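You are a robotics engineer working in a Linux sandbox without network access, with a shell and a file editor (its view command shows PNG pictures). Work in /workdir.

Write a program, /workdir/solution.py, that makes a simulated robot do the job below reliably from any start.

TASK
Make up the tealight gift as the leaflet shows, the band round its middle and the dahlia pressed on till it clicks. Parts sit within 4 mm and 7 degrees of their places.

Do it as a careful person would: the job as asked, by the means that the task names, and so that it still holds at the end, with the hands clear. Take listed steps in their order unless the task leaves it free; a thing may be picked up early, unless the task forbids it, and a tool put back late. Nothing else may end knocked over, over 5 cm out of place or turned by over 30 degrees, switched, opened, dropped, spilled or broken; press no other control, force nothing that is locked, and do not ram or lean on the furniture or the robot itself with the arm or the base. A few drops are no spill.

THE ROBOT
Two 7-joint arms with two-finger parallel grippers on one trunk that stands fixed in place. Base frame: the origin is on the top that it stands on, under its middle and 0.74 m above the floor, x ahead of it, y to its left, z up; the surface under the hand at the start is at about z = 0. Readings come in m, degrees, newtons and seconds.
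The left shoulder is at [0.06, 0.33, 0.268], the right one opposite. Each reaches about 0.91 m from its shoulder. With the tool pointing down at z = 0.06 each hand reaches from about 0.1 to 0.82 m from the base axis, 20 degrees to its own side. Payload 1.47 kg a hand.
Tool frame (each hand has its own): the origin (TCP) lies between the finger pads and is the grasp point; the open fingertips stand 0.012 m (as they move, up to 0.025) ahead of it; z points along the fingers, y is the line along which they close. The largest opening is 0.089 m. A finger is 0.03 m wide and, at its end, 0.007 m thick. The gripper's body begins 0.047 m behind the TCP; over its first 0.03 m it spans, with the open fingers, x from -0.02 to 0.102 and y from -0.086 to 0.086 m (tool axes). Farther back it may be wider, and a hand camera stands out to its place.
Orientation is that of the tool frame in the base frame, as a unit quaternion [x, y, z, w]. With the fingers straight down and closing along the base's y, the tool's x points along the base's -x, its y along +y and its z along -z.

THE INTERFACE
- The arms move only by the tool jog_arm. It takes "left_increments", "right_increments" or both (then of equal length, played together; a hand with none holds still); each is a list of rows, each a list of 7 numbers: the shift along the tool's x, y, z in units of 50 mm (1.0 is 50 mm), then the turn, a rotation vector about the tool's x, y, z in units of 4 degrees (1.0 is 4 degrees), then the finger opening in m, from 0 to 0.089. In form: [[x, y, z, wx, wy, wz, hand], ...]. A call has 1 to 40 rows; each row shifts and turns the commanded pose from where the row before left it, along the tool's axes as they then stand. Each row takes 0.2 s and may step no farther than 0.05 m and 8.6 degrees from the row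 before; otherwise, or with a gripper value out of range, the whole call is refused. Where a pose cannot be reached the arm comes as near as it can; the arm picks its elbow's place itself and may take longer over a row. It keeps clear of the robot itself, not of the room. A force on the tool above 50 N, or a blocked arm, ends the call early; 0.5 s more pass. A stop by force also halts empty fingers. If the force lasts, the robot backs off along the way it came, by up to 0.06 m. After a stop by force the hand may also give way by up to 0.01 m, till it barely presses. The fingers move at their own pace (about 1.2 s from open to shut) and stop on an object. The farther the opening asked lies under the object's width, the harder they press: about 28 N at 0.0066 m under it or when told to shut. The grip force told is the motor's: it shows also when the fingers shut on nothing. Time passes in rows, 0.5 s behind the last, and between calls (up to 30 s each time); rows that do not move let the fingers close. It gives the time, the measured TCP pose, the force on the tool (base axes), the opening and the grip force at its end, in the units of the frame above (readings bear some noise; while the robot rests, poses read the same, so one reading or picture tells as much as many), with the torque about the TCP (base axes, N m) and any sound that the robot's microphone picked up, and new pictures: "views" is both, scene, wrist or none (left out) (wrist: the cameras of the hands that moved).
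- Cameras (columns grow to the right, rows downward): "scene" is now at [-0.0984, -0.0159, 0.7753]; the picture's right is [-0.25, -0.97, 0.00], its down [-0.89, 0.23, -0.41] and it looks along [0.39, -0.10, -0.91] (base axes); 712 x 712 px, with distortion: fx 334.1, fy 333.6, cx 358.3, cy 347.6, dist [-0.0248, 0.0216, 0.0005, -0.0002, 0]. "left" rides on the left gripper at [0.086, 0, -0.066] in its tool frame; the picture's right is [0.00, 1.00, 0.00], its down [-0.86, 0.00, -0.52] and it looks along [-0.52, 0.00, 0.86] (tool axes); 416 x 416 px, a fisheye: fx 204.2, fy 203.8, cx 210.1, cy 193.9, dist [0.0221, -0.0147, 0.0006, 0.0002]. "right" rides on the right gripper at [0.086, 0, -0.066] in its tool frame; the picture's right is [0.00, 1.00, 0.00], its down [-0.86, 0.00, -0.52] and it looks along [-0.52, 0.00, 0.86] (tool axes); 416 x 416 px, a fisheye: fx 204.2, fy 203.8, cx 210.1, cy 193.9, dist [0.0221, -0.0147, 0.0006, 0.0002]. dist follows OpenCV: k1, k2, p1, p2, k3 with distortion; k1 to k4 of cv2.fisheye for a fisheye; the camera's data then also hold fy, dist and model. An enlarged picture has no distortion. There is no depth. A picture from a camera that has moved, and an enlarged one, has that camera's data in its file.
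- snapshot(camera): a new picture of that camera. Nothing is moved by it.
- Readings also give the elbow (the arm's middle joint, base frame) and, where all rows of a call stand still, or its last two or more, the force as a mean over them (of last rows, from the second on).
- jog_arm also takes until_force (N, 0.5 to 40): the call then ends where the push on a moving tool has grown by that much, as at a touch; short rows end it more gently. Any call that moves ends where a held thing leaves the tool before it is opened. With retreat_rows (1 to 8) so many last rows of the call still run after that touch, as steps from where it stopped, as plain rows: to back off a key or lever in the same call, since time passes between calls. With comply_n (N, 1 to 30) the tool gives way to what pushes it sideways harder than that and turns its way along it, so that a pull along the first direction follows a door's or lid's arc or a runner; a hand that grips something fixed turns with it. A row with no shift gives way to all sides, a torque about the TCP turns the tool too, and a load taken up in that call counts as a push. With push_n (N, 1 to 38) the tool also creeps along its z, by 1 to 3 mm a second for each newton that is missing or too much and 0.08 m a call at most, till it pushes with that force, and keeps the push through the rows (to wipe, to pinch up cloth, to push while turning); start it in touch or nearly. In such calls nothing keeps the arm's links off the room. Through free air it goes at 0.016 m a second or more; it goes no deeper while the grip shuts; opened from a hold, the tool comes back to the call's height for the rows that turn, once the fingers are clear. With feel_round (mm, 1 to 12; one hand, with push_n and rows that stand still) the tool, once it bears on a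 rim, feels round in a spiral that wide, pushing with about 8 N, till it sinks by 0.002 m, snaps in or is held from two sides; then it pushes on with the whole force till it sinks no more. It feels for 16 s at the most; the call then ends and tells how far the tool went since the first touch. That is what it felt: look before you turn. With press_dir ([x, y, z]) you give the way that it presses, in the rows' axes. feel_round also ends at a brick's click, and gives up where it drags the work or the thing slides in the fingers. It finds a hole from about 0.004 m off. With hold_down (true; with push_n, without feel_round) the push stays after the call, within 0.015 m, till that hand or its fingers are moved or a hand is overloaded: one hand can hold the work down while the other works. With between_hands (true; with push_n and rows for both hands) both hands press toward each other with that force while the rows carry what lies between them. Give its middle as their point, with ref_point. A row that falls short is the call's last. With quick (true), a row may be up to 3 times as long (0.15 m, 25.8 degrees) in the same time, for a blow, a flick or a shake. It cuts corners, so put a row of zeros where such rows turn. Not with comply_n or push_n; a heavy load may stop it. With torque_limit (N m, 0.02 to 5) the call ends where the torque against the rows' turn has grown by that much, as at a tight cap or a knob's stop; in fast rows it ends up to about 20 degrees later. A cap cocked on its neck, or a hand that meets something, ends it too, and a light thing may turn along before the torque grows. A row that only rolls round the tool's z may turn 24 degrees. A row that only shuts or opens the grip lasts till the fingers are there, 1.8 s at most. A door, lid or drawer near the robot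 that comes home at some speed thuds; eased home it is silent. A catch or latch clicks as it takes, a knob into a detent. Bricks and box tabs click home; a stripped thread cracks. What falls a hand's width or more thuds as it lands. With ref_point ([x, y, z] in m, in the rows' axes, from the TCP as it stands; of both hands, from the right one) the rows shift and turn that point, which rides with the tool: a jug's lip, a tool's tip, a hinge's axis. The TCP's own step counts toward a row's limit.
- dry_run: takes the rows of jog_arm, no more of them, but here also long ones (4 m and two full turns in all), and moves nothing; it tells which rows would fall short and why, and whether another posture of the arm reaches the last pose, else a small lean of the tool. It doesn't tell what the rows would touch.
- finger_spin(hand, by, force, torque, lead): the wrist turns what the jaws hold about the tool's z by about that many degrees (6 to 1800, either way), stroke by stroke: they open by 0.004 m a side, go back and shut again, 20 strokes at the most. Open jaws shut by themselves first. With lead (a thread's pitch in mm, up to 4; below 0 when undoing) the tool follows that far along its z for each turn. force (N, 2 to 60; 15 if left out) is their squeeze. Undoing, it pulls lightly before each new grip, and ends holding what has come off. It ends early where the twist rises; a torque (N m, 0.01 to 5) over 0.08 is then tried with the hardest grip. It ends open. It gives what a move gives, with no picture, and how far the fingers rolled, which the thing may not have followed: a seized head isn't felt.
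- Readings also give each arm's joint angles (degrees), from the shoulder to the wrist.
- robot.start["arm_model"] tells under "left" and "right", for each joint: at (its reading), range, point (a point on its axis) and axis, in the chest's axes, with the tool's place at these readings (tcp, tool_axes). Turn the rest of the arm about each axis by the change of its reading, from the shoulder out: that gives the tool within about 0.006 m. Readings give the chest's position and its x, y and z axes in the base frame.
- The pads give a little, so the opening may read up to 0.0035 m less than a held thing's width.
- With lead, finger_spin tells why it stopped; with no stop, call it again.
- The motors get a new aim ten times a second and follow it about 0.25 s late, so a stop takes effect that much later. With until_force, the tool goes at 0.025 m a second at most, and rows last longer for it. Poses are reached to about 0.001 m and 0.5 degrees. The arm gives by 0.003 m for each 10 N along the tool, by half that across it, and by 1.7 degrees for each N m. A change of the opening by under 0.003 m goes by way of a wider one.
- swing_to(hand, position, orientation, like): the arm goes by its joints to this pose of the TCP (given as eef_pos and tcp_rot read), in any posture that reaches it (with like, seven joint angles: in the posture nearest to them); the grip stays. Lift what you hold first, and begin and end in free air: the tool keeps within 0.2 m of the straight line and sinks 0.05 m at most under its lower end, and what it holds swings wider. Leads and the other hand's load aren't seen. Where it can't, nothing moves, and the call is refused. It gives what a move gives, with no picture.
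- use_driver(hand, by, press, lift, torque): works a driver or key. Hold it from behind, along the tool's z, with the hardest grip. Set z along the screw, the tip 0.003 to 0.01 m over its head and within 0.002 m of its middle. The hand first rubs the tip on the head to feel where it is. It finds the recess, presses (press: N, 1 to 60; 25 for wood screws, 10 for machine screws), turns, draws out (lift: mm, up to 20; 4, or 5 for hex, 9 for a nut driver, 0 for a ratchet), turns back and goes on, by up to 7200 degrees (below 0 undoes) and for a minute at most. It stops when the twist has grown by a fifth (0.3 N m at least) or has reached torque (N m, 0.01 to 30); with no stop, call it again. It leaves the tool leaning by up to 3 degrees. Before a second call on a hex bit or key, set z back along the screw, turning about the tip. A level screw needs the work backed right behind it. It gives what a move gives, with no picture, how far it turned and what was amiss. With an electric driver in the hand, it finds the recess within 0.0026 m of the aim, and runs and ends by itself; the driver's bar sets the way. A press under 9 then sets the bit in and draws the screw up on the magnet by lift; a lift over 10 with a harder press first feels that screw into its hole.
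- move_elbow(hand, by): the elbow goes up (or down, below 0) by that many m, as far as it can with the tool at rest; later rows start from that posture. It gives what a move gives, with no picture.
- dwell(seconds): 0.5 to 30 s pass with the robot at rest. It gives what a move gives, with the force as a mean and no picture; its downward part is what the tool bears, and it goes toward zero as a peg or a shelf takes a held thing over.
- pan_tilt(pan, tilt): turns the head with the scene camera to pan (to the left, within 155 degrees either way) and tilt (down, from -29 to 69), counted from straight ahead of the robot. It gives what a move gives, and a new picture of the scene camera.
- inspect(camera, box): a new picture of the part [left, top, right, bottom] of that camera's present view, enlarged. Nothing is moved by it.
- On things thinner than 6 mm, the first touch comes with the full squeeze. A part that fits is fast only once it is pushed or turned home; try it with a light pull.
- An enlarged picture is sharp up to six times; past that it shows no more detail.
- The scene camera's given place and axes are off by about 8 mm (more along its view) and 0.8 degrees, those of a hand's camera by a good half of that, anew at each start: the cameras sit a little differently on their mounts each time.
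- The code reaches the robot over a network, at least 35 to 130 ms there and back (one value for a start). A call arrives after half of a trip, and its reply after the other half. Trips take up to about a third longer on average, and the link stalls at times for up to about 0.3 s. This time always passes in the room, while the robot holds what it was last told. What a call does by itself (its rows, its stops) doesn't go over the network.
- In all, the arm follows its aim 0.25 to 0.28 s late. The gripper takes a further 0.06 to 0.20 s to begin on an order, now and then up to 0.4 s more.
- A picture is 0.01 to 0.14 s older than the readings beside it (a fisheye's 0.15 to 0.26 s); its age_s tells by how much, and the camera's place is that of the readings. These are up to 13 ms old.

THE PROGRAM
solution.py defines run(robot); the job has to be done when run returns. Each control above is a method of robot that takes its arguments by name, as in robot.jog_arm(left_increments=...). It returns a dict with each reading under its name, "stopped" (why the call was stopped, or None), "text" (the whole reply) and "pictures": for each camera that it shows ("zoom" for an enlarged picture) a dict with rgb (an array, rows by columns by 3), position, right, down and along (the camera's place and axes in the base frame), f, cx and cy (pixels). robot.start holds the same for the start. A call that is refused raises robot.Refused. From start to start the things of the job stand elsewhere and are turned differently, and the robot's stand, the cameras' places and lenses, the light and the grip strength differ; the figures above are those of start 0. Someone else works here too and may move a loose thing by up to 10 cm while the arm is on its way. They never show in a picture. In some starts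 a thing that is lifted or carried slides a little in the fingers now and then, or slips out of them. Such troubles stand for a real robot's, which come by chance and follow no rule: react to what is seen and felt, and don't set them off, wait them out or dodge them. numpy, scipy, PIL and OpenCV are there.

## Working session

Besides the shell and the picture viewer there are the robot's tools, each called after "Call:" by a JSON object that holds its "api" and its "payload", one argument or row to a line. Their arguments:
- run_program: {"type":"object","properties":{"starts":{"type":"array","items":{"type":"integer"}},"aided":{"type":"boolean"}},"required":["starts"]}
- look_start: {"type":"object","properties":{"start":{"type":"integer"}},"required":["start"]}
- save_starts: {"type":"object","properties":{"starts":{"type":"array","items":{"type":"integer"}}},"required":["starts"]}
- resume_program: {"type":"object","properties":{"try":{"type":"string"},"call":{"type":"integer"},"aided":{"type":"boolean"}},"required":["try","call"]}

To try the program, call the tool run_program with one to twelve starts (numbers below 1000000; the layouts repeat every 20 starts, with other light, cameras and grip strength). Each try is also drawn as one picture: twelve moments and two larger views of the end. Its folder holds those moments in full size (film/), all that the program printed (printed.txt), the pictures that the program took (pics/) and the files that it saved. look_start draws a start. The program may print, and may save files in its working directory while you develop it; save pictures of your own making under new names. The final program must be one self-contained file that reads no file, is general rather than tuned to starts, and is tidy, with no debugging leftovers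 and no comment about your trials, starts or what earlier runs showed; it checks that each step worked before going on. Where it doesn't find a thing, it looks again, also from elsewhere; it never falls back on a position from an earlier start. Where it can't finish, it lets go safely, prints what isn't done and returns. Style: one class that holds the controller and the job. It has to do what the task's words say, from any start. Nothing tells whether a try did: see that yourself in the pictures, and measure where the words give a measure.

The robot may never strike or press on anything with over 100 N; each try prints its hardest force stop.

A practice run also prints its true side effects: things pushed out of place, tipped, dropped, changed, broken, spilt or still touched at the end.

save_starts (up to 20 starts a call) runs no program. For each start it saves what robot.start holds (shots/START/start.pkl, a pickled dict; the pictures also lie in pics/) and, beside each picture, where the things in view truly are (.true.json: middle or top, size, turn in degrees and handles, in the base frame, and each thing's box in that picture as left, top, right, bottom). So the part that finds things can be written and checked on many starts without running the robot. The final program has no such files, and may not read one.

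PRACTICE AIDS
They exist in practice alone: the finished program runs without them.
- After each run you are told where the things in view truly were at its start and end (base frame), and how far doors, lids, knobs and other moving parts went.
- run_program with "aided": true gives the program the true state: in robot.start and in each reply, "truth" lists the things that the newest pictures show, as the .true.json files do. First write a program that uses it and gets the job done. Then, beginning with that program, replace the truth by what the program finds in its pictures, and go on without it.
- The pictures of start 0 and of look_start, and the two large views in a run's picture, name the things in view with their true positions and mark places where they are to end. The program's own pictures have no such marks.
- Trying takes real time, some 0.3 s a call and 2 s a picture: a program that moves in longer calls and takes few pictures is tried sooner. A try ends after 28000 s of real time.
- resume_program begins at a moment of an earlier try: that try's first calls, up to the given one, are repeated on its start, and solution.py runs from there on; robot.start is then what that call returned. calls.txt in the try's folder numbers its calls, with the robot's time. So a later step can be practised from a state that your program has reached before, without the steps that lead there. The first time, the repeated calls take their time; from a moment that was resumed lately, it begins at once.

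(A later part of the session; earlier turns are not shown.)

Call:
{"api": "run_program", "payload": {
  "starts": [20,22,24,28,29,37,30,33]
}}

```text
start 20: the program ran to its end; ended at 877 s after 672 calls; force stops 0; side effects: none; picture: runs/025_start20/film.png
truly, at the start (base frame, m): slim card tray middle [0.215, -0.205, 0.018], turned -20.0 degrees; peach tealight middle [0.214, 0.212, 0.017], turned 100.0 degrees; ivory tealight middle [0.374, 0.253, 0.017], turned 179.0 degrees; ivory tealight middle [0.212, 0.042, 0.017], turned -32.0 degrees; peach tealight middle [0.456, 0.17, 0.017], turned 54.0 degrees; slim flowered lid middle [0.477, -0.251, 0.016], turned 97.0 degrees; ribbon band middle [0.342, -0.306, 0.023], turned 168.0 degrees; paper dahlia middle [0.282, -0.378, 0.016], turned 177.0 degrees; leaflet middle [0.634, -0.1, 0.133], turned -90.0 degrees; black project board middle [0.361, -0.1, 0.004], turned -90.0 degrees
truly, at the end (base frame, m): slim card tray middle [0.328, 0.001, 0.02], turned -90.0 degrees; peach tealight middle [0.33, -0.058, 0.02], turned -170.0 degrees; ivory tealight middle [0.328, -0.019, 0.02], turned 180.0 degrees; ivory tealight middle [0.329, 0.02, 0.02], turned -31.0 degrees; peach tealight middle [0.326, 0.058, 0.02], turned 55.0 degrees; slim flowered lid middle [0.328, 0.001, 0.023], turned 90.0 degrees; ribbon band middle [0.328, 0.0, 0.023], turned 90.0 degrees; paper dahlia middle [0.328, 0.0, 0.042], turned -180.0 degrees
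Trouble with the band: the fingers met something beside the band.
Trouble with the band: the fingers met something beside the band.
The gift is made up.

start 22: the program ran to its end; ended at 579 s after 442 calls; force stops 0; side effects: none; picture: runs/025_start22/film.png
truly, at the start (base frame, m): slim card tray middle [0.193, -0.016, 0.018], turned -59.0 degrees; peach tealight middle [0.454, 0.141, 0.017], turned 72.0 degrees; ivory tealight middle [0.458, 0.065, 0.017], turned 171.0 degrees; ivory tealight middle [0.399, -0.154, 0.017], turned 165.0 degrees; peach tealight middle [0.244, 0.169, 0.017], turned -100.0 degrees; slim flowered lid middle [0.42, -0.332, 0.016], turned -46.0 degrees; ribbon band middle [0.303, -0.225, 0.023], turned -147.0 degrees; paper dahlia middle [0.224, -0.272, 0.016], turned 132.0 degrees; leaflet middle [0.634, -0.1, 0.133], turned -90.0 degrees; black project board middle [0.355, -0.086, 0.004], turned -90.0 degrees
truly, at the end (base frame, m): slim card tray middle [0.33, 0.0, 0.02], turned -90.0 degrees; peach tealight middle [0.33, -0.06, 0.02], turned 73.0 degrees; ivory tealight middle [0.33, 0.017, 0.02], turned 90.0 degrees; ivory tealight middle [0.33, -0.021, 0.02], turned 166.0 degrees; peach tealight middle [0.329, 0.058, 0.02], turned -84.0 degrees; slim flowered lid middle [0.33, 0.0, 0.023], turned -90.0 degrees; ribbon band middle [0.33, 0.0, 0.023], turned -90.0 degrees; paper dahlia middle [0.33, 0.0, 0.042], turned 120.0 degrees
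Trouble with the peach tealights: the fingers missed the peach.
Trouble with the ivory tealights: the ivory slipped out of the fingers.
While letting go: stopped in row 3 (left hand): the held thing left the tool; the commanded pose is now the measured one.
Trouble with the band: the band slipped out of the fingers.
The gift is made up.

start 24: the program ran to its end; ended at 525 s after 412 calls; force stops 0; side effects: none; picture: runs/025_start24/film.png
truly, at the start (base frame, m): slim card tray middle [0.301, -0.118, 0.018], turned -61.0 degrees; peach tealight middle [0.259, 0.256, 0.017], turned 45.0 degrees; ivory tealight middle [0.196, -0.008, 0.015], turned 38.0 degrees; ivory tealight middle [0.214, 0.122, 0.017], turned 17.0 degrees; peach tealight middle [0.385, 0.19, 0.017], turned 145.0 degrees; slim flowered lid middle [0.351, 0.049, 0.016], turned 36.0 degrees; ribbon band middle [0.492, -0.221, 0.023], turned 45.0 degrees; paper dahlia middle [0.19, -0.201, 0.011], turned 122.0 degrees; black project board middle [0.361, -0.1, 0.004], turned -90.0 degrees; leaflet middle [0.634, -0.1, 0.133], turned -90.0 degrees
truly, at the end (base frame, m): slim card tray middle [0.37, -0.12, 0.02], turned -90.0 degrees; peach tealight middle [0.369, -0.062, 0.02], turned 60.0 degrees; ivory tealight middle [0.37, -0.139, 0.02], turned 35.0 degrees; ivory tealight middle [0.37, -0.1, 0.02], turned 16.0 degrees; peach tealight middle [0.371, -0.179, 0.02], turned 144.0 degrees; slim flowered lid middle [0.37, -0.12, 0.023], turned 90.0 degrees; ribbon band middle [0.37, -0.12, 0.023], turned 90.0 degrees; paper dahlia middle [0.19, -0.201, 0.011], turned 122.0 degrees
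Trouble with the dahlia: it found no way there; nothing moved.
Trouble with the dahlia: it found no way there; nothing moved.
Trouble with the dahlia: it found no way there; nothing moved.
Trouble with the dahlia: it found no way there; nothing moved.
Trouble with the dahlia: it found no way there; nothing moved.
Trouble with the dahlia: it found no way there; nothing moved.
Trouble with the dahlia: it found no way there; nothing moved.
Trouble with the dahlia: it found no way there; nothing moved.
Trouble with the dahlia: it found no way there; nothing moved.
Trouble with the dahlia: it found no way there; nothing moved.
Trouble with the dahlia: it found no way there; nothing moved.
Trouble with the dahlia: it found no way there; nothing moved.
Trouble with the dahlia: it found no way there; nothing moved.
Trouble with the dahlia: it found no way there; nothing moved.
Trouble with the dahlia: it found no way there; nothing moved.
Not done: the dahlia, and whatever follows it on the leaflet.

start 28: the program ran to its end; ended at 2639 s after 1790 calls; force stops 0; side effects: slim lid is still touched; picture: runs/025_start28/film.png
truly, at the start (base frame, m): slim card tray middle [0.406, -0.077, 0.018], turned 95.0 degrees; peach tealight middle [0.218, 0.142, 0.017], turned 82.0 degrees; ivory tealight middle [0.206, 0.338, 0.017], turned 6.0 degrees; ivory tealight middle [0.198, 0.051, 0.016], turned 94.0 degrees; peach tealight middle [0.195, 0.268, 0.015], turned -156.0 degrees; slim flowered lid middle [0.431, 0.279, 0.016], turned 89.0 degrees; ribbon band middle [0.446, -0.222, 0.023], turned 102.0 degrees; paper dahlia middle [0.266, -0.085, 0.016], turned -110.0 degrees; black project board middle [0.361, 0.05, 0.004], turned -90.0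 degrees; leaflet middle [0.634, 0.05, 0.133], turned -90.0 degrees
truly, at the end (base frame, m): slim card tray middle [0.369, 0.001, 0.018], turned 90.0 degrees; peach tealight middle [0.37, -0.06, 0.019], turned 98.0 degrees; ivory tealight middle [0.401, 0.149, 0.017], turned 6.0 degrees; ivory tealight middle [0.196, 0.051, 0.015], turned 95.0 degrees; peach tealight middle [0.193, 0.268, 0.014], turned -156.0 degrees; slim flowered lid middle [0.302, 0.43, 0.427], turned 180.0 degrees; ribbon band middle [0.446, -0.222, 0.023], turned 102.0 degrees; paper dahlia middle [0.266, -0.085, 0.016], turned -110.0 degrees
Trouble with the peach tealights: the peach can't be moved from where it lies.
Trouble with the peach tealights: the fingers missed the ivory.
Trouble with the peach tealights: the lid slipped out of the fingers.
Trouble with the peach tealights: the lid slipped out of the fingers.
Trouble with the peach tealights: the lid is not where it was.
Trouble with the peach tealights: the lid is not where it was.
Trouble with the peach tealights: the lid is not where it was.
Trouble with the peach tealights: the lid is not where it was.
Trouble with the peach tealights: the lid is not where it was.
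Trouble with the peach tealights: the lid is not where it was.
Trouble with the peach tealights: the lid is not where it was.
Trouble with the peach tealights: the lid is not where it was.
Trouble with the peach tealights: the lid is not where it was.
Not done: the peach tealights, and whatever follows it on the leaflet.

start 29: the program ran to its end; ended at 598 s after 478 calls; force stops 0; side effects: none; picture: runs/025_start29/film.png
truly, at the start (base frame, m): slim card tray middle [0.426, 0.052, 0.018], turned 13.0 degrees; peach tealight middle [0.367, 0.171, 0.017], turned -58.0 degrees; ivory tealight middle [0.439, 0.133, 0.017], turned 56.0 degrees; ivory tealight middle [0.44, 0.241, 0.017], turned 25.0 degrees; peach tealight middle [0.419, -0.047, 0.017], turned -28.0 degrees; slim flowered lid middle [0.191, -0.139, 0.016], turned -117.0 degrees; ribbon band middle [0.461, -0.131, 0.023], turned 178.0 degrees; paper dahlia middle [0.303, -0.188, 0.016], turned 102.0 degrees; black project board middle [0.359, -0.031, 0.004], turned -90.0 degrees; leaflet middle [0.634, 0.0, 0.133], turned -90.0 degrees
truly, at the end (base frame, m): slim card tray middle [0.329, 0.0, 0.02], turned 89.0 degrees; peach tealight middle [0.328, 0.061, 0.02], turned -59.0 degrees; ivory tealight middle [0.328, -0.018, 0.02], turned 55.0 degrees; ivory tealight middle [0.33, 0.022, 0.02], turned 29.0 degrees; peach tealight middle [0.328, -0.057, 0.02], turned -30.0 degrees; slim flowered lid middle [0.328, 0.0, 0.023], turned -91.0 degrees; ribbon band middle [0.329, 0.002, 0.023], turned 90.0 degrees; paper dahlia middle [0.329, 0.002, 0.042], turned 120.0 degrees
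The gift is made up.

start 37: the program ran to its end; ended at 665 s after 499 calls; force stops 0; side effects: none; picture: runs/025_start37/film.png
truly, at the start (base frame, m): slim card tray middle [0.24, -0.198, 0.018], turned -113.0 degrees; peach tealight middle [0.385, 0.34, 0.017], turned 167.0 degrees; ivory tealight middle [0.207, -0.02, 0.017], turned -22.0 degrees; ivory tealight middle [0.318, 0.085, 0.017], turned 113.0 degrees; peach tealight middle [0.473, 0.135, 0.017], turned -52.0 degrees; slim flowered lid middle [0.452, -0.031, 0.016], turned 127.0 degrees; ribbon band middle [0.168, 0.089, 0.013], turned 165.0 degrees; paper dahlia middle [0.351, -0.217, 0.016], turned 16.0 degrees; leaflet middle [0.634, 0.0, 0.133], turned -90.0 degrees; black project board middle [0.361, 0.0, 0.004], turned -90.0 degrees
truly, at the end (base frame, m): slim card tray middle [0.301, -0.06, 0.02], turned -90.0 degrees; peach tealight middle [0.301, 0.0, 0.02], turned 166.0 degrees; ivory tealight middle [0.301, -0.079, 0.02], turned -22.0 degrees; ivory tealight middle [0.301, -0.041, 0.02], turned 112.0 degrees; peach tealight middle [0.301, -0.116, 0.02], turned -53.0 degrees; slim flowered lid middle [0.3, -0.06, 0.023], turned 90.0 degrees; ribbon band middle [0.301, -0.06, 0.023], turned 90.0 degrees; paper dahlia middle [0.301, -0.06, 0.042], turned 30.0 degrees
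Trouble with the lid: the lid can't be reached.
Trouble with the band: the band is not where it was.
The gift is made up.

start 30: the program ran to its end; ended at 228 s after 187 calls; force stops 0; side effects: none; picture: runs/025_start30/film.png
truly, at the start (base frame, m): slim card tray middle [0.449, 0.066, 0.018], turned -91.0 degrees; peach tealight middle [0.293, 0.244, 0.017], turned -79.0 degrees; ivory tealight middle [0.142, 0.161, 0.014], turned -171.0 degrees; ivory tealight middle [0.205, 0.055, 0.017], turned -1.0 degrees; peach tealight middle [0.379, 0.102, 0.017], turned -32.0 degrees; slim flowered lid middle [0.219, -0.189, 0.016], turned -176.0 degrees; ribbon band middle [0.434, -0.168, 0.023], turned -71.0 degrees; paper dahlia middle [0.228, -0.331, 0.016], turned 125.0 degrees; leaflet middle [0.584, -0.05, 0.133], turned -90.0 degrees; black project board middle [0.311, -0.05, 0.004], turned -90.0 degrees
truly, at the end (base frame, m): slim card tray middle [0.329, -0.041, 0.018], turned -90.0 degrees; peach tealight middle [0.33, -0.102, 0.019], turned -79.0 degrees; ivory tealight middle [0.142, 0.161, 0.014], turned -171.0 degrees; ivory tealight middle [0.33, -0.02, 0.019], turned -1.0 degrees; peach tealight middle [0.329, 0.019, 0.019], turned -32.0 degrees; slim flowered lid middle [0.219, -0.189, 0.016], turned -176.0 degrees; ribbon band middle [0.434, -0.168, 0.023], turned -71.0 degrees; paper dahlia middle [0.228, -0.331, 0.016], turned 125.0 degrees; black project board middle [0.311, -0.05, 0.004], turned -90.0 degrees
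Trouble with the ivory tealights: the right hand fell short of its goal.
Trouble with the ivory tealights: the right hand fell short of its goal.
Trouble with the ivory tealights: the right hand fell short of its goal.
Trouble with the ivory tealights: the right hand fell short of its goal.
Trouble with the ivory tealights: the right hand fell short of its goal.
Trouble with the ivory tealights: the right hand fell short of its goal.
Trouble with the ivory tealights: the right hand fell short of its goal.
Trouble with the ivory tealights: the right hand fell short of its goal.
Trouble with the ivory tealights: the right hand fell short of its goal.
Trouble with the ivory tealights: the right hand fell short of its goal.
Trouble with the ivory tealights: the right hand fell short of its goal.
Trouble with the ivory tealights: the right hand fell short of its goal.
Trouble with the ivory tealights: the right hand fell short of its goal.
Trouble with the ivory tealights: the right hand fell short of its goal.
Trouble with the ivory tealights: the right hand fell short of its goal.
The hands couldn't be taken clear: the right hand fell short of its goal.
Not done: the ivory tealights, and whatever follows it on the leaflet.

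start 33: the program ran to its end; ended at 591 s after 447 calls; force stops 0; side effects: none; picture: runs/025_start33/film.png
truly, at the start (base frame, m): slim card tray middle [0.291, 0.148, 0.018], turned 143.0 degrees; peach tealight middle [0.357, -0.143, 0.017], turned -2.0 degrees; ivory tealight middle [0.357, 0.296, 0.017], turned 107.0 degrees; ivory tealight middle [0.436, -0.056, 0.017], turned 81.0 degrees; peach tealight middle [0.462, 0.197, 0.017], turned -68.0 degrees; slim flowered lid middle [0.197, -0.142, 0.016], turned 92.0 degrees; ribbon band middle [0.423, -0.304, 0.023], turned -145.0 degrees; paper dahlia middle [0.392, -0.213, 0.016], turned -105.0 degrees; black project board middle [0.359, -0.027, 0.004], turned -90.0 degrees; leaflet middle [0.634, -0.05, 0.133], turned -90.0 degrees
truly, at the end (base frame, m): slim card tray middle [0.327, 0.001, 0.02], turned 90.0 degrees; peach tealight middle [0.327, -0.056, 0.02], turned -3.0 degrees; ivory tealight middle [0.328, -0.017, 0.02], turned 102.0 degrees; ivory tealight middle [0.327, 0.022, 0.02], turned 80.0 degrees; peach tealight middle [0.328, 0.062, 0.02], turned -68.0 degrees; slim flowered lid middle [0.328, 0.001, 0.023], turned 90.0 degrees; ribbon band middle [0.328, 0.002, 0.023], turned -90.0 degrees; paper dahlia middle [0.328, 0.002, 0.042], turned -120.0 degrees
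Trouble with the ivory tealights: the ivory slipped out of the fingers.
The gift is made up.
```

```bash
cd /workdir; for s in 24 30; do echo "== $s"; grep -v "  found" runs/025_start$s/log.txt | grep -m2 -B7 -A6 "TROUBLE\|STEP the dahlia" | cut -c1-220 | head -24; done; n=$(grep -m1 TROUBLE runs/025_start30/log.txt | cut -c2-4); awk -v n=$n '$1>n-8 && $1<n+4' runs/025_start30/trace.txt
```

```text
== 24
[315 438s]   look box [-0.5  0.1  0. ] 0.73
[320 445s] STEP the band
[320 445s]  plan band 0 0.0s l c2 o73 lean0 off-0 j7 -34
[330 459s]   pose band 2 [ 369.8 -119.5    8. ] y-89.8 t0.0 0.84 moved 0.6
[330 459s] STEP the band
[330 459s]  plan box 0 0.1s r c27 o68 lean0 off-50 j7 -50
[339 472s]   pose box 2 [ 370.2 -119.7    9.5] y90.3 t0.3 0.83 moved 0.4
[339 472s] STEP the dahlia
[339 472s]  plan dahlia 12 0.1s l c27 o58 lean0 off-0 j7 106 -> [ 369.8 -119.5   33.8] y-164.8 t0.0
[345 480s] missing [] 0.9s
[345 480s] STEP the dahlia
[345 480s]  plan dahlia 12 0.1s l c27 o58 lean0 off-0 j7 106 -> [ 369.8 -119.5   33.8] y-164.8 t0.0
[349 480s] missing [] 0.8s
[349 480s] STEP the dahlia
[349 480s]  plan dahlia 12 0.1s l c27 o58 lean0 off-0 j7 106 -> [ 369.8 -119.5   33.8] y-164.8 t0.0
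[353 480s] missing [] 0.8s
[353 480s] STEP the dahlia
== 30
[164 204s]   look peach [-0.1 -0.   0. ] 0.84
[164 204s]   look peach [-0.8 -0.  -0. ] 0.92
[164 204s] STEP the ivory tealights
[164 204s]  plan ivory 2 0.1s r c35 o56 lean0 off-0 j7 111 -> [329.5 -60.4  10. ] y-89.9 t0.0
[171 214s]   pose peach 2 [145.9 160.9   5.9] y-0.2 t19.6 0.91 moved 4.0
[171 214s]  plan ivory 64 0.7s r c23 o56 lean10 off-1 j7 125 -> [191.8  89.8   8. ] y135.0 t0.0
[172 214s]    ! jog_arm ['right hand out of reach, approached as far as the arm can: row 1 (row 1: the arm would meet the other arm; short by 0.008 m and 0.0 degrees)'] 0.8 [array([-22, -36,   0, 111,   0, 104, -22]), ar
[172 217s] TROUBLE in move_together the right hand fell short of its goal
[173 217s]    ! jog_arm ['right hand out of reach, approached as far as the arm can: row 1 (row 1: the arm would meet the other arm; short by 0.019 m and 0.0 degrees)'] 0.7 [array([-22, -36,   0, 111,   0, 104, -22]), ar
[173 218s] TROUBLE in move_together the right hand fell short of its goal
[174 218s]    ! jog_arm ['right hand out of reach, approached as far as the arm can: row 1 (row 1: the arm would meet the other arm; short by 0.019 m and 0.0 degrees)'] 1.1 [array([-22, -36,   0, 111,   0, 104, -22]), ar
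[174 218s] TROUBLE in move_together the right hand fell short of its goal
[175 218s]    ! jog_arm ['right hand out of reach, approached as far as the arm can: row 1 (row 1: the arm would meet the other arm; short by 0.018 m and 0.0 degrees)'] 0.8 [array([-22, -36,   0, 111,   0, 104, -22]), ar
[175 219s] TROUBLE in move_together the right hand fell short of its goal
[176 219s]    ! jog_arm ['right hand out of reach, approached as far as the arm can: row 1 (row 1: the arm would meet the other arm; short by 0.019 m and 0.0 degrees)'] 0.7 [array([-22, -36,   0, 111,   0, 104, -22]), ar
[176 220s] TROUBLE in move_together the right hand fell short of its goal
165 jog_arm r 2 [329.6 -20.5 160. ] [-89.8   0.7   0.1] F [-0.4, 0.2, -0.4] g 56.0 0.1 [ 46  -6   3 136   1  50 -42] 
166 swing_to r 0 [176.7 142.1 160.3] [150.    0.    0.1] F [-0.8, 0.0, 0.0] g 56.0 0.0 [ 72   8   4 120  -1  53 107] 
169 jog_arm r 3 [142.7 162.2 103.3] [149.9   0.    0.1] F [-0.6, -0.8, 0.3] g 56.0 0.0 [ 78  15   2 120  -1  45 111] 
172 jog_arm r 2 [141.5 162.6 122.4] [150.    0.    0.1] F [0.5, -0.5, 0.2] g 56.0 0.1 [ 78  13   3 119  -1  48 111] 
173 jog_arm r 2 [141.6 162.7 122.4] [150.    0.    0.1] F [0.1, -0.6, 0.0] g 56.0 0.0 [ 78  13   3 119  -1  48 111] 
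174 jog_arm r 2 [141.6 162.7 122.4] [150.    0.    0.1] F [-0.7, -0.2, -0.8] g 56.0 0.0 [ 78  13   3 119  -1  48 111] 
175 jog_arm r 2 [141.6 162.7 122.4] [150.    0.    0.1] F [-0.3, -0.1, 0.1] g 56.0 0.0 [ 78  13   3 119  -1  48 111] 
```

```bash
cd /workdir; grep -v "  found" runs/025_start28/log.txt | sed -n 8,200p | awk '/STEP the peach/{f=1} f' | cut -c1-170 | head -75
```

```text
[78 104s] STEP the peach tealights
[78 104s]  plan peach 2 0.1s r c16 o56 lean0 off-0 j7 -4 -> [369.3 -59.2  10. ] y-90.0 t0.0
[85 112s]   pose peach 2 [218.4 142.1   8. ] y0.0 t0.0 0.97 moved 2.6
[85 112s]  plan peach 2 0.1s r c10 o56 lean0 off-0 j7 -4 -> [369.3 -59.2  10. ] y-90.0 t0.0
[88 114s]   look peach [-0.2 -0.3  0. ] 0.99
[91 120s]  held peach gap 37.6 12.4N
[95 125s]   grip peach [ 0.2  0.1  0.2  0.  -0.6 -0. ] 0.89
[96 125s]   look tray [0.3 0.2 0.1] 0.89
[105 136s]  lowered [ 0.2  0.   0.2  0.  -0.2  0.1]
[109 140s]   look tray [-0.2 -0.3 -0. ] 0.93
[109 140s]   look peach [-0.6 -0.2  0. ] 0.71
[109 140s] STEP the peach tealights
[109 140s]  plan peach 2 0.1s NONE
[109 140s]  plan peach 0 0.3s r c33 o56 lean10 off-1 j7 77
[117 150s]   pose peach 2 [198.7 268.    6.1] y-0.2 t22.9 0.89 moved 5.1
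[117 150s]  plan peach 64 2.7s NONE
[117 150s] TROUBLE in set_aside the peach can't be moved from where it lies
[123 158s] missing ['ivory'] 2.3s
[125 163s] missing [] 0.1s
[125 163s] STEP the peach tealights
[125 163s]  plan peach 2 0.2s NONE
[125 163s]  plan peach 0 2.8s NONE
[125 163s]  plan ivory 0 0.4s l c81 o56 lean20 off-2 j7 -3
[132 174s]   pose peach 2 [206.4 337.4   8. ] y-0.0 t0.0 0.94 moved 0.7
[132 174s]  plan ivory 64 0.7s l c82 o56 lean20 off-2 j7 -3 -> [320.9 229.6   8. ] y-179.9 t0.0
[133 174s]   look peach [ 0.1 -0.5  0. ] 1.0
[137 182s]  held ivory gap 37.4 12.4N
[141 188s]  lowered [-1.3  0.4 -0.   0.   0.2 -0.1]
[143 191s] STEP the peach tealights
[143 191s]  plan peach 2 0.2s NONE
[143 191s]  plan peach 0 3.2s NONE
[143 191s]  plan ivory 0 0.1s l c7 o56 lean0 off-0 j7 6
[151 202s]   pose peach 2 [321.5 229.3   8. ] y-179.9 t0.0 1.0 moved 0.6
[151 202s]  plan ivory 64 0.3s l c8 o56 lean0 off-0 j7 66 -> [321.1 169.6   8. ] y-134.9 t0.0
[156 209s]   look peach [ 0.   0.3 -0. ] 1.0
[162 217s] TROUBLE in grasp the fingers missed the ivory
[168 221s] missing [] 2.3s
[168 221s] STEP the peach tealights
[168 221s]  plan peach 2 0.2s NONE
[168 221s]  plan peach 0 2.9s NONE
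[168 221s]  plan ivory 0 0.1s l c9 o56 lean0 off-0 j7 2
[175 235s]   pose peach 2 [300.2 182.6   8. ] y-180.0 t0.0 1.0 moved 3.1
[175 235s]  plan ivory 64 0.4s l c6 o56 lean0 off-0 j7 -58 -> [341.1 149.7   8. ] y90.1 t0.0
[180 241s]   look peach [-0.4 -0.1  0. ] 1.0
[186 249s]  held ivory gap 37.6 12.7N
[190 254s]  lowered [ 0.4 -1.3 -0.2 -0.   0.1  0.3]
[192 257s] STEP the peach tealights
[192 257s]  plan peach 2 0.2s NONE
[192 257s]  plan peach 0 3.3s NONE
[192 257s]  plan ivory 0 0.3s l c0 o56 lean0 off-0 j7 3
[200 269s]   pose peach 2 [342.3 151.    8. ] y90.1 t0.0 1.0 moved 1.8
[200 269s]  plan ivory 64 0.5s l c2 o56 lean0 off-0 j7 78 -> [401.1 149.8   8. ] y-134.9 t0.0
[205 276s]   look peach [-0.6 -0.   0. ] 1.0
[212 285s]  held ivory gap 37.6 12.7N
[216 290s]  lowered [ 0.4  1.2 -0.1  0.1 -0.  -0.4]
[218 293s] STEP the peach tealights
[218 293s]  plan peach 2 0.2s NONE
[218 293s]  plan peach 0 3.3s NONE
[218 293s]  plan lid 0 0.1s l c8 o68 lean0 off-0 j7 -82
[226 306s]   pose lid 2 [430.8 279.2   8. ] y89.2 t0.0 0.9 moved 1.4
[226 306s]  plan lid 14 0.2s l c7 o68 lean0 off-0 j7 -83 -> [281.2 109.5   8. ] y90.1 t0.0
[227 306s]   look lid [ 0.   0.1 -0. ] 0.85
[231 315s]  held lid gap 50.1 12.5N
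[235 322s]  lowered [1.1 0.7 0.4 0.  0.3 0.3]
[237 325s] STEP the peach tealights
[237 325s]  plan peach 2 0.2s NONE
[237 325s]  plan peach 0 3.6s NONE
[237 325s]  plan lid 0 0.1s l c2 o68 lean0 off-0 j7 -45
[243 334s]   pose lid 2 [280.5 110.5   8. ] y90.3 t0.0 0.91 moved 1.2
[243 334s]  plan lid 12 0.2s l c2 o68 lean0 off-0 j7 -45 -> [281.4  49.5   8. ] y90.1 t0.0
[246 337s]   look lid [ 0.  -0.1 -0. ] 0.75
[250 344s]  held lid gap 49.6 12.8N
[254 349s]  lowered [1.8 0.1 0.1 0.  0.2 0. ]
[256 352s] STEP the peach tealights
[256 352s]  plan peach 2 0.2s NONE
```

```bash
cd /workdir; grep -B3 -A3 "lid slipped" runs/025_start28/log.txt | grep -v "  found" | cut -c1-200; for n in $(grep "lid slipped" runs/025_start28/log.txt | sed 's/\[\([0-9]*\) .*/\1/'); do awk -v n=$n '$1>n-4 && $1<n+5' runs/025_start28/trace.txt; done; echo; grep -B4 -A6 "ivory slipped" runs/025_start22/log.txt | grep -v "  found" | cut -c1-200;  for n in $(grep "ivory slipped" runs/025_start22/log.txt | sed 's/\[\([0-9]*\) .*/\1/'); do awk -v n=$n '$1>n-4 && $1<n+5' runs/025_start22/trace.txt; done
```

```text
[1099 1556s]   look lid [-0.4  0.1  0. ] 0.97
[1104 1564s]  held lid gap 49.9 12.8N
[1105 1564s]    ! jog_arm ['stopped in row 3 (left hand): the held thing left the tool; the commanded pose is now the measured one'] 0.6 [array([ 26, -10,  20, 160,   8,  29, -50]), array([-21, -36,  
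[1105 1566s] TROUBLE in order the lid slipped out of the fingers
--
[1565 2220s]  plan lid 12 0.2s l c2 o68 lean0 off-0 j7 -38 -> [281.2 109.5   8. ] y90.1 t0.0
[1566 2220s]   look lid [0.1 0.1 0. ] 0.88
[1570 2229s]  held lid gap 50.0 12.2N
[1571 2230s] TROUBLE in order the lid slipped out of the fingers
1102 jog_arm l 5 [280.5 109.5  36.1] [90.2 -0.1 -0.2] F [0.2, -0.8, -0.1] g 67.6 0.1 [ 25  -6  21 161   4  24 -48] 
1103 jog_arm l 1 [281.5 109.6  35.1] [90.2 -0.   0.3] F [0.5, 0.0, -0.8] g 67.6 0.1 [ 25  -5  21 161   5  24 -48] 
1104 jog_arm l 1 [281.6 109.5  35.3] [90.2 -0.   0.3] F [-0.1, 0.0, 1.1] g 49.9 12.8 [ 25  -5  21 161   5  24 -48] 
1105 jog_arm l 3 [281.9 108.5  58.2] [90.2  0.2  0.1] F [0.6, 0.0, -0.1] g 44.9 0.0 [ 26 -10  20 160   8  29 -50] STOP
1106 jog_arm l 7 [283.  108.9 119.6] [90.2  0.2  0. ] F [0.5, 0.4, -0.8] g 44.9 0.0 [ 27 -22  18 157  10  44 -53] 
1107 jog_arm l 2 [283.3 109.5 159.2] [90.2  0.2  0. ] F [-0.3, 0.3, -1.1] g 44.9 0.1 [ 28 -27  17 154  10  53 -53] 
1108 swing_to l 0 [300.3 430.  449.8] [-179.8    0.5    0.1] F [-0.1, -0.7, -0.1] g 44.9 0.1 [-22 -36  -1 112   0 104 -22] 
1568 jog_arm l 1 [281.9  49.2  58.8] [90.2  0.2  0.1] F [-0.4, 0.4, -0.5] g 67.5 0.1 [ 29  -2  23 152   2  30 -40] 
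1569 jog_arm l 5 [281.4  49.   35. ] [90.2  0.1  0.1] F [0.4, -0.3, -0.2] g 67.5 0.2 [ 29   3  23 152  -2  25 -37] 
1570 jog_arm l 1 [281.4  49.   35. ] [90.2  0.2  0.1] F [0.6, 0.2, 0.4] g 50.0 12.2 [ 28   3  23 152  -2  25 -37] 
1571 jog_arm l 3 [282.1  48.9  58.6] [90.2  0.2  0.1] F [0.1, -0.4, -1.1] g 50.0 0.1 [ 29  -2  23 152   2  30 -40] 
1572 jog_arm l 7 [280.7  49.5 118.6] [90.2  0.2  0.1] F [-0.6, -0.2, 0.3] g 50.0 12.8 [ 30 -13  22 149   7  43 -44] 
1573 jog_arm l 2 [281.1  49.3 160.1] [90.2  0.1  0.1] F [-0.5, 0.7, -0.5] g 50.0 13.0 [ 30 -18  21 146   8  51 -45] 
1574 swing_to l 0 [299.5 430.4 450.2] [179.9   0.    0.2] F [-0.9, -1.1, 0.2] g 50.0 12.6 [-22 -36  -1 111   0 104 -22] 

[174 228s]   pose peach 2 [457.6  64.3   8. ] y0.0 t0.0 1.0 moved 0.5
[174 228s]  plan ivory 2 0.0s l c4 o56 lean0 off-0 j7 -56 -> [328.   18.9  10. ] y90.0 t0.0
[175 228s]   look peach [ 0.1  0.2 -0. ] 1.0
[178 233s]  held ivory gap 37.8 13.8N
[180 236s] TROUBLE in order the ivory slipped out of the fingers
[181 236s]    ! jog_arm ['stopped in row 3 (left hand): the held thing left the tool; the commanded pose is now the measured one'] 1.6 [array([ 23,   7,  16, 136,  -3,  38, -48]), array([-22, -36,   0
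[181 237s] TROUBLE in move_together stopped in row 3 (left hand): the held thing left the tool; the commanded pose is now the measured one
177 jog_arm l 5 [457.9  64.4  43. ] [89.8 -0.2  0. ] F [-1.4, -1.1, -0.2] g 55.8 0.1 [ 22  19  12 126  -7  35 -51] 
178 jog_arm l 1 [458.1  64.3  43.2] [89.8 -0.1 -0.1] F [0.0, 0.2, -0.7] g 37.8 13.8 [ 22  19  12 126  -7  35 -51] 
179 jog_arm l 3 [457.   64.3  69.7] [89.8 -0.1 -0.1] F [0.5, -0.7, 0.7] g 37.8 14.0 [ 21  16  13 126  -6  39 -52] 
180 jog_arm l 4 [393.1  53.8  69.5] [89.9  0.   0. ] F [0.3, -0.1, 1.2] g 37.6 0.1 [ 24   9  16 136  -4  36 -47] 
181 jog_arm l 7 [393.3  53.8  82. ] [90.4  0.  -0.2] F [0.5, 0.2, 1.5] g 32.7 0.2 [ 23   7  16 136  -3  38 -48] STOP
182 jog_arm l 3 [392.3  54.9 159.2] [90.4 -0.1 -0.1] F [0.7, 0.5, -0.4] g 32.7 0.1 [ 23  -2  17 132   1  51 -50] 
183 swing_to l 0 [299.8 430.1 450.1] [180.    0.3  -0.1] F [0.5, -0.2, 0.0] g 32.7 0.1 [-22 -36   0 112   0 104 -22] 
```

```bash
cd /workdir; grep -B7 -A1 "TROUBLE" runs/025_start20/log.txt | grep -v "  found" | cut -c1-200; for n in $(grep "TROUBLE" runs/025_start20/log.txt | sed 's/\[\([0-9]*\) .*/\1/'); do awk -v n=$n '$1>n-4 && $1<n+2' runs/025_start20/trace.txt; done; echo;  grep -v "  found" runs/025_start37/log.txt | awk '/STEP the lid/{f=1} f' | cut -c1-200 | head -64
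```

```text
[429 548s] STEP the band
[429 548s]  plan box 0 0.0s r c62 o68 lean12 off-72 j7 134
[434 558s]   look box [0.7 0.3 0. ] 0.92
[438 564s]  held box gap 50.0 16.7N
[438 564s]  plan band 0 0.0s l c59 o73 lean12 off-3 j7 140
[442 570s]   look band [ 8.5  0.8 -0.1] 0.75
[443 570s]   look box [-0.9 -0.3 -0.1] 0.84
[446 575s] TROUBLE in grasp the fingers met something beside the band
--
[457 589s] STEP the band
[457 589s]  plan box 0 0.0s r c73 o68 lean12 off-72 j7 134
[461 598s]   look box [ 1.5  0.  -0. ] 0.88
[465 605s]  held box gap 49.9 16.1N
[465 605s]  plan band 0 0.0s l c110 o73 lean12 off-3 j7 141
[469 611s]   look band [-0.2  0.1  0.2] 0.75
[470 611s]   look box [-1.  -0.3 -0. ] 0.83
[474 617s] TROUBLE in grasp the fingers met something beside the band
444 jog_arm l 4 [329.6   0.9  62.6] [-90.  -11.9  -0.1] F [0.6, 0.3, -0.4] g 72.6 0.0 [ 47   5   3 145  21  22 121] 
445 jog_arm l 5 [329.    1.   51.7] [-89.9 -12.   -0. ] F [-0.7, 1.0, 0.8] g 72.6 0.0 [ 47   7   3 146  22  20 119] STOP
446 jog_arm l 5 [329.1   1.2  48.1] [-90.  -12.2   0. ] F [-0.1, -0.4, -0.2] g 72.6 0.1 [ 47   8   4 146  23  19 118] STOP
447 jog_arm l 7 [327.1   0.4 108.7] [-90.  -12.3   0.1] F [-0.8, 0.3, -0.2] g 72.6 0.1 [ 46  -2   3 145  16  30 125] 
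471 jog_arm l 3 [330.    1.1  63.1] [-90.4 -11.8  -0.4] F [0.4, 0.9, -0.1] g 72.6 0.1 [ 48   5   2 145  21  23 120] 
472 jog_arm l 1 [329.7   0.6  62.8] [-90.  -12.1  -0.4] F [0.2, 0.3, 0.3] g 72.6 0.1 [ 47   5   2 145  21  22 120] 
473 jog_arm l 5 [329.4   0.1  48.4] [-90.  -12.3  -0.4] F [0.5, 1.0, 0.2] g 72.6 0.1 [ 47   8   3 145  24  20 118] STOP
474 jog_arm l 4 [329.7  -0.1  46.7] [-90.  -12.3  -0.4] F [-0.2, 0.7, 0.4] g 72.6 0.1 [ 47   8   3 145  24  19 118] STOP
475 jog_arm l 6 [328.5   0.  106.7] [-90.  -11.7  -0.3] F [0.2, -0.8, 0.2] g 72.6 0.1 [ 47  -2   1 144  16  30 125] 

[195 228s] STEP the lid
[195 228s]  plan lid 2 0.1s l c22 o68 lean0 off25 j7 -12 -> [299.1 -59.1  12.5] y90.0 t0.0
[203 236s]   pose lid 2 [452.1 -31.1   8. ] y127.4 t0.0 0.9 moved 2.3
[203 236s]  plan lid 2 0.1s l c19 o68 lean0 off25 j7 -10 -> [299.1 -59.1  12.5] y90.0 t0.0
[206 240s]   look lid [0.2 0.2 0. ] 0.95
[210 245s]  held lid gap 50.0 12.0N
[214 250s]   grip lid [ 0.1 -0.1 -0.5  0.   0.1 -0.1] 0.79
[215 250s]   look tray [-0.3  0.3 -0. ] 0.67
[220 256s]  lowered [ 0.3  1.4 -0.1  0.  -0.   0.1]
[222 259s] STEP the lid
[222 259s]  plan lid 2 2.3s NONE
[222 259s]  plan lid 0 3.0s NONE
[222 259s]  plan peach 0 11.0s NONE
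[222 259s] TROUBLE in fetch the lid can't be reached
[228 278s] missing ['tray'] 2.1s
[230 283s] missing ['tray'] 0.7s
[231 283s] missing ['tray'] 0.7s
[234 288s] missing ['tray'] 0.7s
[238 294s] missing ['tray'] 0.7s
[238 294s] STEP the lid
[238 294s]  plan lid 2 0.4s r c40 o68 lean0 off-0 j7 -39 -> [299.4 -58.8  12.5] y-90.0 t0.0
[245 302s]   pose lid 2 [297.7 -59.   12.6] y90.1 t0.2 0.74 moved 3.8
[245 302s] STEP the lid
[245 302s] STEP the band
[245 302s]  plan dahlia 0 0.1s r c6 o58 lean0 off-0 j7 -9
[253 316s]   pose dahlia 2 [ 350.9 -217.1    8. ] y30.4 t0.0 0.92 moved 3.2
[253 316s]  plan dahlia 64 0.2s r c2 o58 lean0 off-0 j7 -69 -> [ 400.8 -180.4    8. ] y-90.0 t0.0
[258 322s]   look dahlia [0.  0.  0.1] 0.9
[265 329s]  held dahlia gap 39.7 10.1N
[269 335s]  lowered [-0.2 -0.7 -0.4 -0.2  0.  -0.2]
[271 338s] STEP the band
[271 338s]  plan band 2 0.3s r c54 o73 lean10 off-0 j7 89 -> [ 300.1 -455.4    0. ] y90.0 t0.0
[279 349s]   pose band 2 [170.1  88.2  -0. ] y165.4 t0.0 0.82 moved 0.3
[279 349s]  plan band 64 0.1s NONE
[279 349s]  plan band 64 0.1s NONE
[279 349s]  plan band 64 0.2s r c4 o73 lean0 off-0 j7 90 -> [240.8  79.6   8. ] y-180.0 t0.0
[282 353s]   look band [ 0.1  0.1 -0.1] 0.98
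[285 358s]  held band gap 54.7 12.9N
[289 364s]  lowered [ 0.4 -0.5  0.1 -0.2 -0.1  0.2]
[291 367s] STEP the band
[291 367s]  plan band 2 0.1s r c45 o73 lean10 off0 j7 -114 -> [ 300.1 -455.4    0. ] y-90.0 t0.0
[299 377s]   pose band 2 [240.5  80.3   8. ] y-179.6 t0.0 0.99 moved 0.7
[299 377s]  plan band 64 0.1s NONE
[299 377s]  plan band 64 0.2s NONE
[299 377s]  plan band 64 0.1s r c2 o73 lean0 off-0 j7 66 -> [280.8 119.6   8. ] y-180.0 t0.0
[304 386s]   look band [ 0.4  0.  -0.1] 1.0
[308 392s]  held band gap 54.3 13.4N
[312 397s]  lowered [-0.3 -0.2  0.1 -0.2  0.  -0. ]
[314 400s] STEP the band
[314 400s]  plan band 2 0.1s r c46 o73 lean10 off0 j7 -116 -> [ 300.1 -455.4    0. ] y-90.0 t0.0
[322 410s]   pose band 2 [281.2 119.5   8. ] y-180.0 t0.0 0.88 moved 0.5
[322 410s]  plan band 64 0.1s r c77 o73 lean50 off12 j7 65 -> [308.6 159.6  20.2] y-180.0 t70.0
[322 410s]  plan band 64 0.1s NONE
[328 422s]   look band [ 0.2 -0.2 -0. ] 0.98
[332 428s]  held band gap 54.6 13.0N
[336 436s]  lowered [ 0.3  0.6  0.5  0.1 -0.1 -0.2]
[338 438s] STEP the band
[338 438s]  plan band 2 0.1s r c48 o73 lean10 off0 j7 -117 -> [ 300.1 -455.4    0. ] y-90.0 t0.0
[346 448s]   pose band 2 [299.8 154.2   8. ] y-179.7 t0.0 0.1 moved 10.4
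[349 453s]   pose band 3 [316.8 157.2  27.4] y-179.2 t10.7 0.22 moved 8.6
[349 453s] TROUBLE in locate the band is not where it was
[354 460s] missing [] 1.5s
[354 460s] STEP the band
[354 460s]  plan band 2 0.1s r c64 o73 lean10 off0 j7 59 -> [ 300.1 -455.4    0. ] y-90.0 t0.0
```

```bash
cd /workdir; grep -v "  found" runs/025_start20/log.txt | awk '/held box/{f=1} f' | cut -c1-200 | head -42; awk '$1>306 && $1<336' runs/025_start20/trace.txt | cut -c1-150
```

```text
[308 386s]  held box gap 49.9 17.3N
[310 391s]  plan band 0 0.0s l c40 o73 lean12 off-3 j7 85
[314 396s]   look band [0.2 0.3 0. ] 0.94
[315 396s]   look box [ 0.1 -0.1 -0.1] 0.88
[319 403s]  held band gap 54.3 16.0N
[333 419s]   look box [-0.8  0.1 -0.3] 0.85
[347 442s]   look box [-0.5  0.6  0.6] 0.51
[354 448s]   look box [ 0.3 -0.4 -0.2] 0.81
[357 450s]   look box [-0.1  0.3  0.1] 0.45
[362 457s] STEP the band
[362 457s]  plan band 0 0.0s l c2 o73 lean0 off-0 j7 -39
[372 471s]   pose band 2 [327.5  -4.2   8. ] y-90.2 t0.0 0.56 moved 2.9
[372 471s] STEP the band
[372 471s]  plan box 0 0.0s r c30 o68 lean0 off-50 j7 -35
[381 484s]   pose box 2 [327.1  -1.1   9. ] y89.7 t0.0 0.67 moved 1.0
[381 484s] STEP the band
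[381 484s]  plan box 0 0.0s r c62 o68 lean12 off-72 j7 134
[386 493s]   look box [0.9 0.  0. ] 0.91
[389 499s]  held box gap 49.9 15.9N
[389 499s]  plan band 0 0.0s l c60 o73 lean12 off-3 j7 141
[393 505s]   look band [-1.6 -0.5  0. ] 0.79
[394 505s]   look box [-1.2  0.5 -0. ] 0.79
[400 513s]  held band gap 54.3 16.6N
[405 517s]   look box [-0.1  0.8  0. ] 0.54
[410 524s] STEP the band
[410 524s]  plan band 0 0.0s l c2 o73 lean0 off-0 j7 -39
[420 538s]   pose band 2 [328.    5.4   8. ] y-89.8 t0.0 0.65 moved 5.4
[420 538s] STEP the band
[420 538s]  plan box 0 0.0s r c30 o68 lean0 off-50 j7 -35
[429 548s]   pose box 2 [328.6   1.3   9.3] y90.0 t0.0 0.87 moved 1.5
[429 548s] STEP the band
[429 548s]  plan box 0 0.0s r c62 o68 lean12 off-72 j7 134
[434 558s]   look box [0.7 0.3 0. ] 0.92
[438 564s]  held box gap 50.0 16.7N
[438 564s]  plan band 0 0.0s l c59 o73 lean12 off-3 j7 140
[442 570s]   look band [ 8.5  0.8 -0.1] 0.75
[443 570s]   look box [-0.9 -0.3 -0.1] 0.84
[446 575s] TROUBLE in grasp the fingers met something beside the band
[457 589s] missing [] 0.8s
[457 589s] STEP the band
[457 589s]  plan box 0 0.0s r c73 o68 lean12 off-72 j7 134
[461 598s]   look box [ 1.5  0.  -0. ] 0.88
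307 jog_arm r 5 [327.1 -72.2  39.8] [ 90.2 -12.3  -0. ] F [-0.4, 0.3, 0.9] g 68.4 0.1 [ 45   2  -1 155  31  17 105] 
308 jog_arm r 1 [327.1 -72.3  40. ] [ 90.2 -12.3  -0.1] F [0.0, -0.2, 0.1] g 49.9 17.3 [ 45   2  -1 155  31  17 105] 
309 jog_arm r 21 [330.3 169.2  40.4] [ 89.7 -12.1  -0. ] F [-0.7, -1.6, 0.6] g 49.9 15.9 [ 62  28  -1 116  15  26 138] 
310 jog_arm r 1 [327.9 170.9  40.3] [ 90.2 -12.6  -0.1] F [-0.6, 0.1, 0.3] g 49.9 16.4 [ 62  28  -1 116  15  25 138] 
311 swing_to l 0 [329.7 355.4 159.8] [-90.  -12.   -0.2] F [-0.1, -0.8, -0.5] g 73.0 0.1 [ -7 -34  -7 159   9  58  72] 
312 jog_arm l 3 [328.6 355.   89.2] [-90.1 -12.   -0.1] F [-0.5, -0.1, -0.6] g 73.0 0.1 [ -5 -24  -8 165  13  42  67] 
316 jog_arm l 3 [330.1 355.   55.9] [-90.1 -12.   -0.2] F [0.4, 0.3, 0.1] g 73.0 0.0 [ -3 -16  -9 166  17  33  64] 
317 jog_arm l 5 [329.4 356.4  31.4] [-89.8 -11.9   0.4] F [0.7, -0.2, 0.3] g 73.0 0.0 [  0 -10 -10 167  23  27  59] 
318 jog_arm l 1 [330.1 355.3  31.6] [-90.2 -12.    0. ] F [-0.2, 0.7, -0.6] g 73.0 0.0 [ -1 -10 -10 166  22  27  59] 
319 jog_arm l 1 [330.2 355.3  31.6] [-90.1 -11.9   0.1] F [0.4, -0.4, 0.3] g 54.3 16.0 [  0 -10 -10 167  23  27  59] 
320 jog_arm l 2 [328.6 356.9  38.3] [-90.1 -11.9   0.1] F [0.7, -0.8, 0.2] g 54.3 16.1 [ -2 -12 -10 167  21  29  60] 
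321 jog_arm l 1 [328.6 347.8  37.9] [-89.6 -12.   -0. ] F [0.2, -0.2, 0.0] g 54.3 16.9 [ -1 -12  -9 167  22  28  62] 
322 jog_arm l 1 [328.5 347.1  38. ] [-89.6 -12.    0.1] F [-0.6, 0.0, 0.1] g 54.3 16.4 [  0 -12  -9 167  22  28  62] 
323 jog_arm l 1 [328.6 347.9  38. ] [-90.1 -11.9   0.1] F [-0.1, -0.5, -0.4] g 54.3 15.8 [ -1 -12  -9 167  21  28  61] 
324 jog_arm l 1 [327.4 347.   36.4] [-90.2 -12.    0. ] F [0.0, 0.5, -0.8] g 54.3 16.0 [  0 -12  -9 168  22  28  61] 
325 jog_arm l 1 [327.3 347.1  36.3] [-90.1 -11.9   0.1] F [0.2, -0.6, -0.5] g 54.3 16.0 [  0 -12  -9 168  22  28  61] 
326 jog_arm l 1 [327.3 347.1  37.5] [-90.1 -11.9   0.1] F [0.4, 0.5, -1.0] g 54.3 16.2 [  0 -12  -9 168  22  28  61] 
327 jog_arm l 1 [327.4 347.1  38.4] [-89.6 -12.    0.1] F [-1.1, -0.5, 0.6] g 54.3 16.6 [ -1 -12  -9 168  21  28  62] 
328 jog_arm l 1 [327.4 347.1  38.3] [-89.6 -12.    0.1] F [-0.2, 0.2, 0.0] g 54.3 16.5 [ -1 -12  -9 168  21  28  62] 
329 jog_arm l 9 [327.3 337.3  37.4] [-90.1 -11.9   0.1] F [-0.1, 0.0, 1.0] g 54.3 16.2 [  1 -12  -8 168  22  28  63] 
330 jog_arm l 8 [327.4 319.9  36.4] [-90.1 -11.9   0.1] F [-0.6, 0.1, 1.9] g 54.3 16.1 [  3 -12  -6 168  24  27  65] STOP
331 jog_arm l 11 [326.8 351.   36.6] [-89.7 -11.8  -0.2] F [-0.1, 0.2, -0.1] g 54.3 16.1 [ -1 -12  -9 167  21  28  62] 
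334 jog_arm l 1 [328.  346.4  38.6] [-89.7 -11.8  -0.2] F [-0.2, 0.0, -0.3] g 54.3 16.0 [ -1 -12  -8 167  21  28  62] 
335 jog_arm l 1 [328.2 345.7  38.7] [-90.3 -11.8  -0.2] F [0.4, 0.7, 0.2] g 54.3 16.0 [ -1 -12  -8 167  21  29  62] 
```

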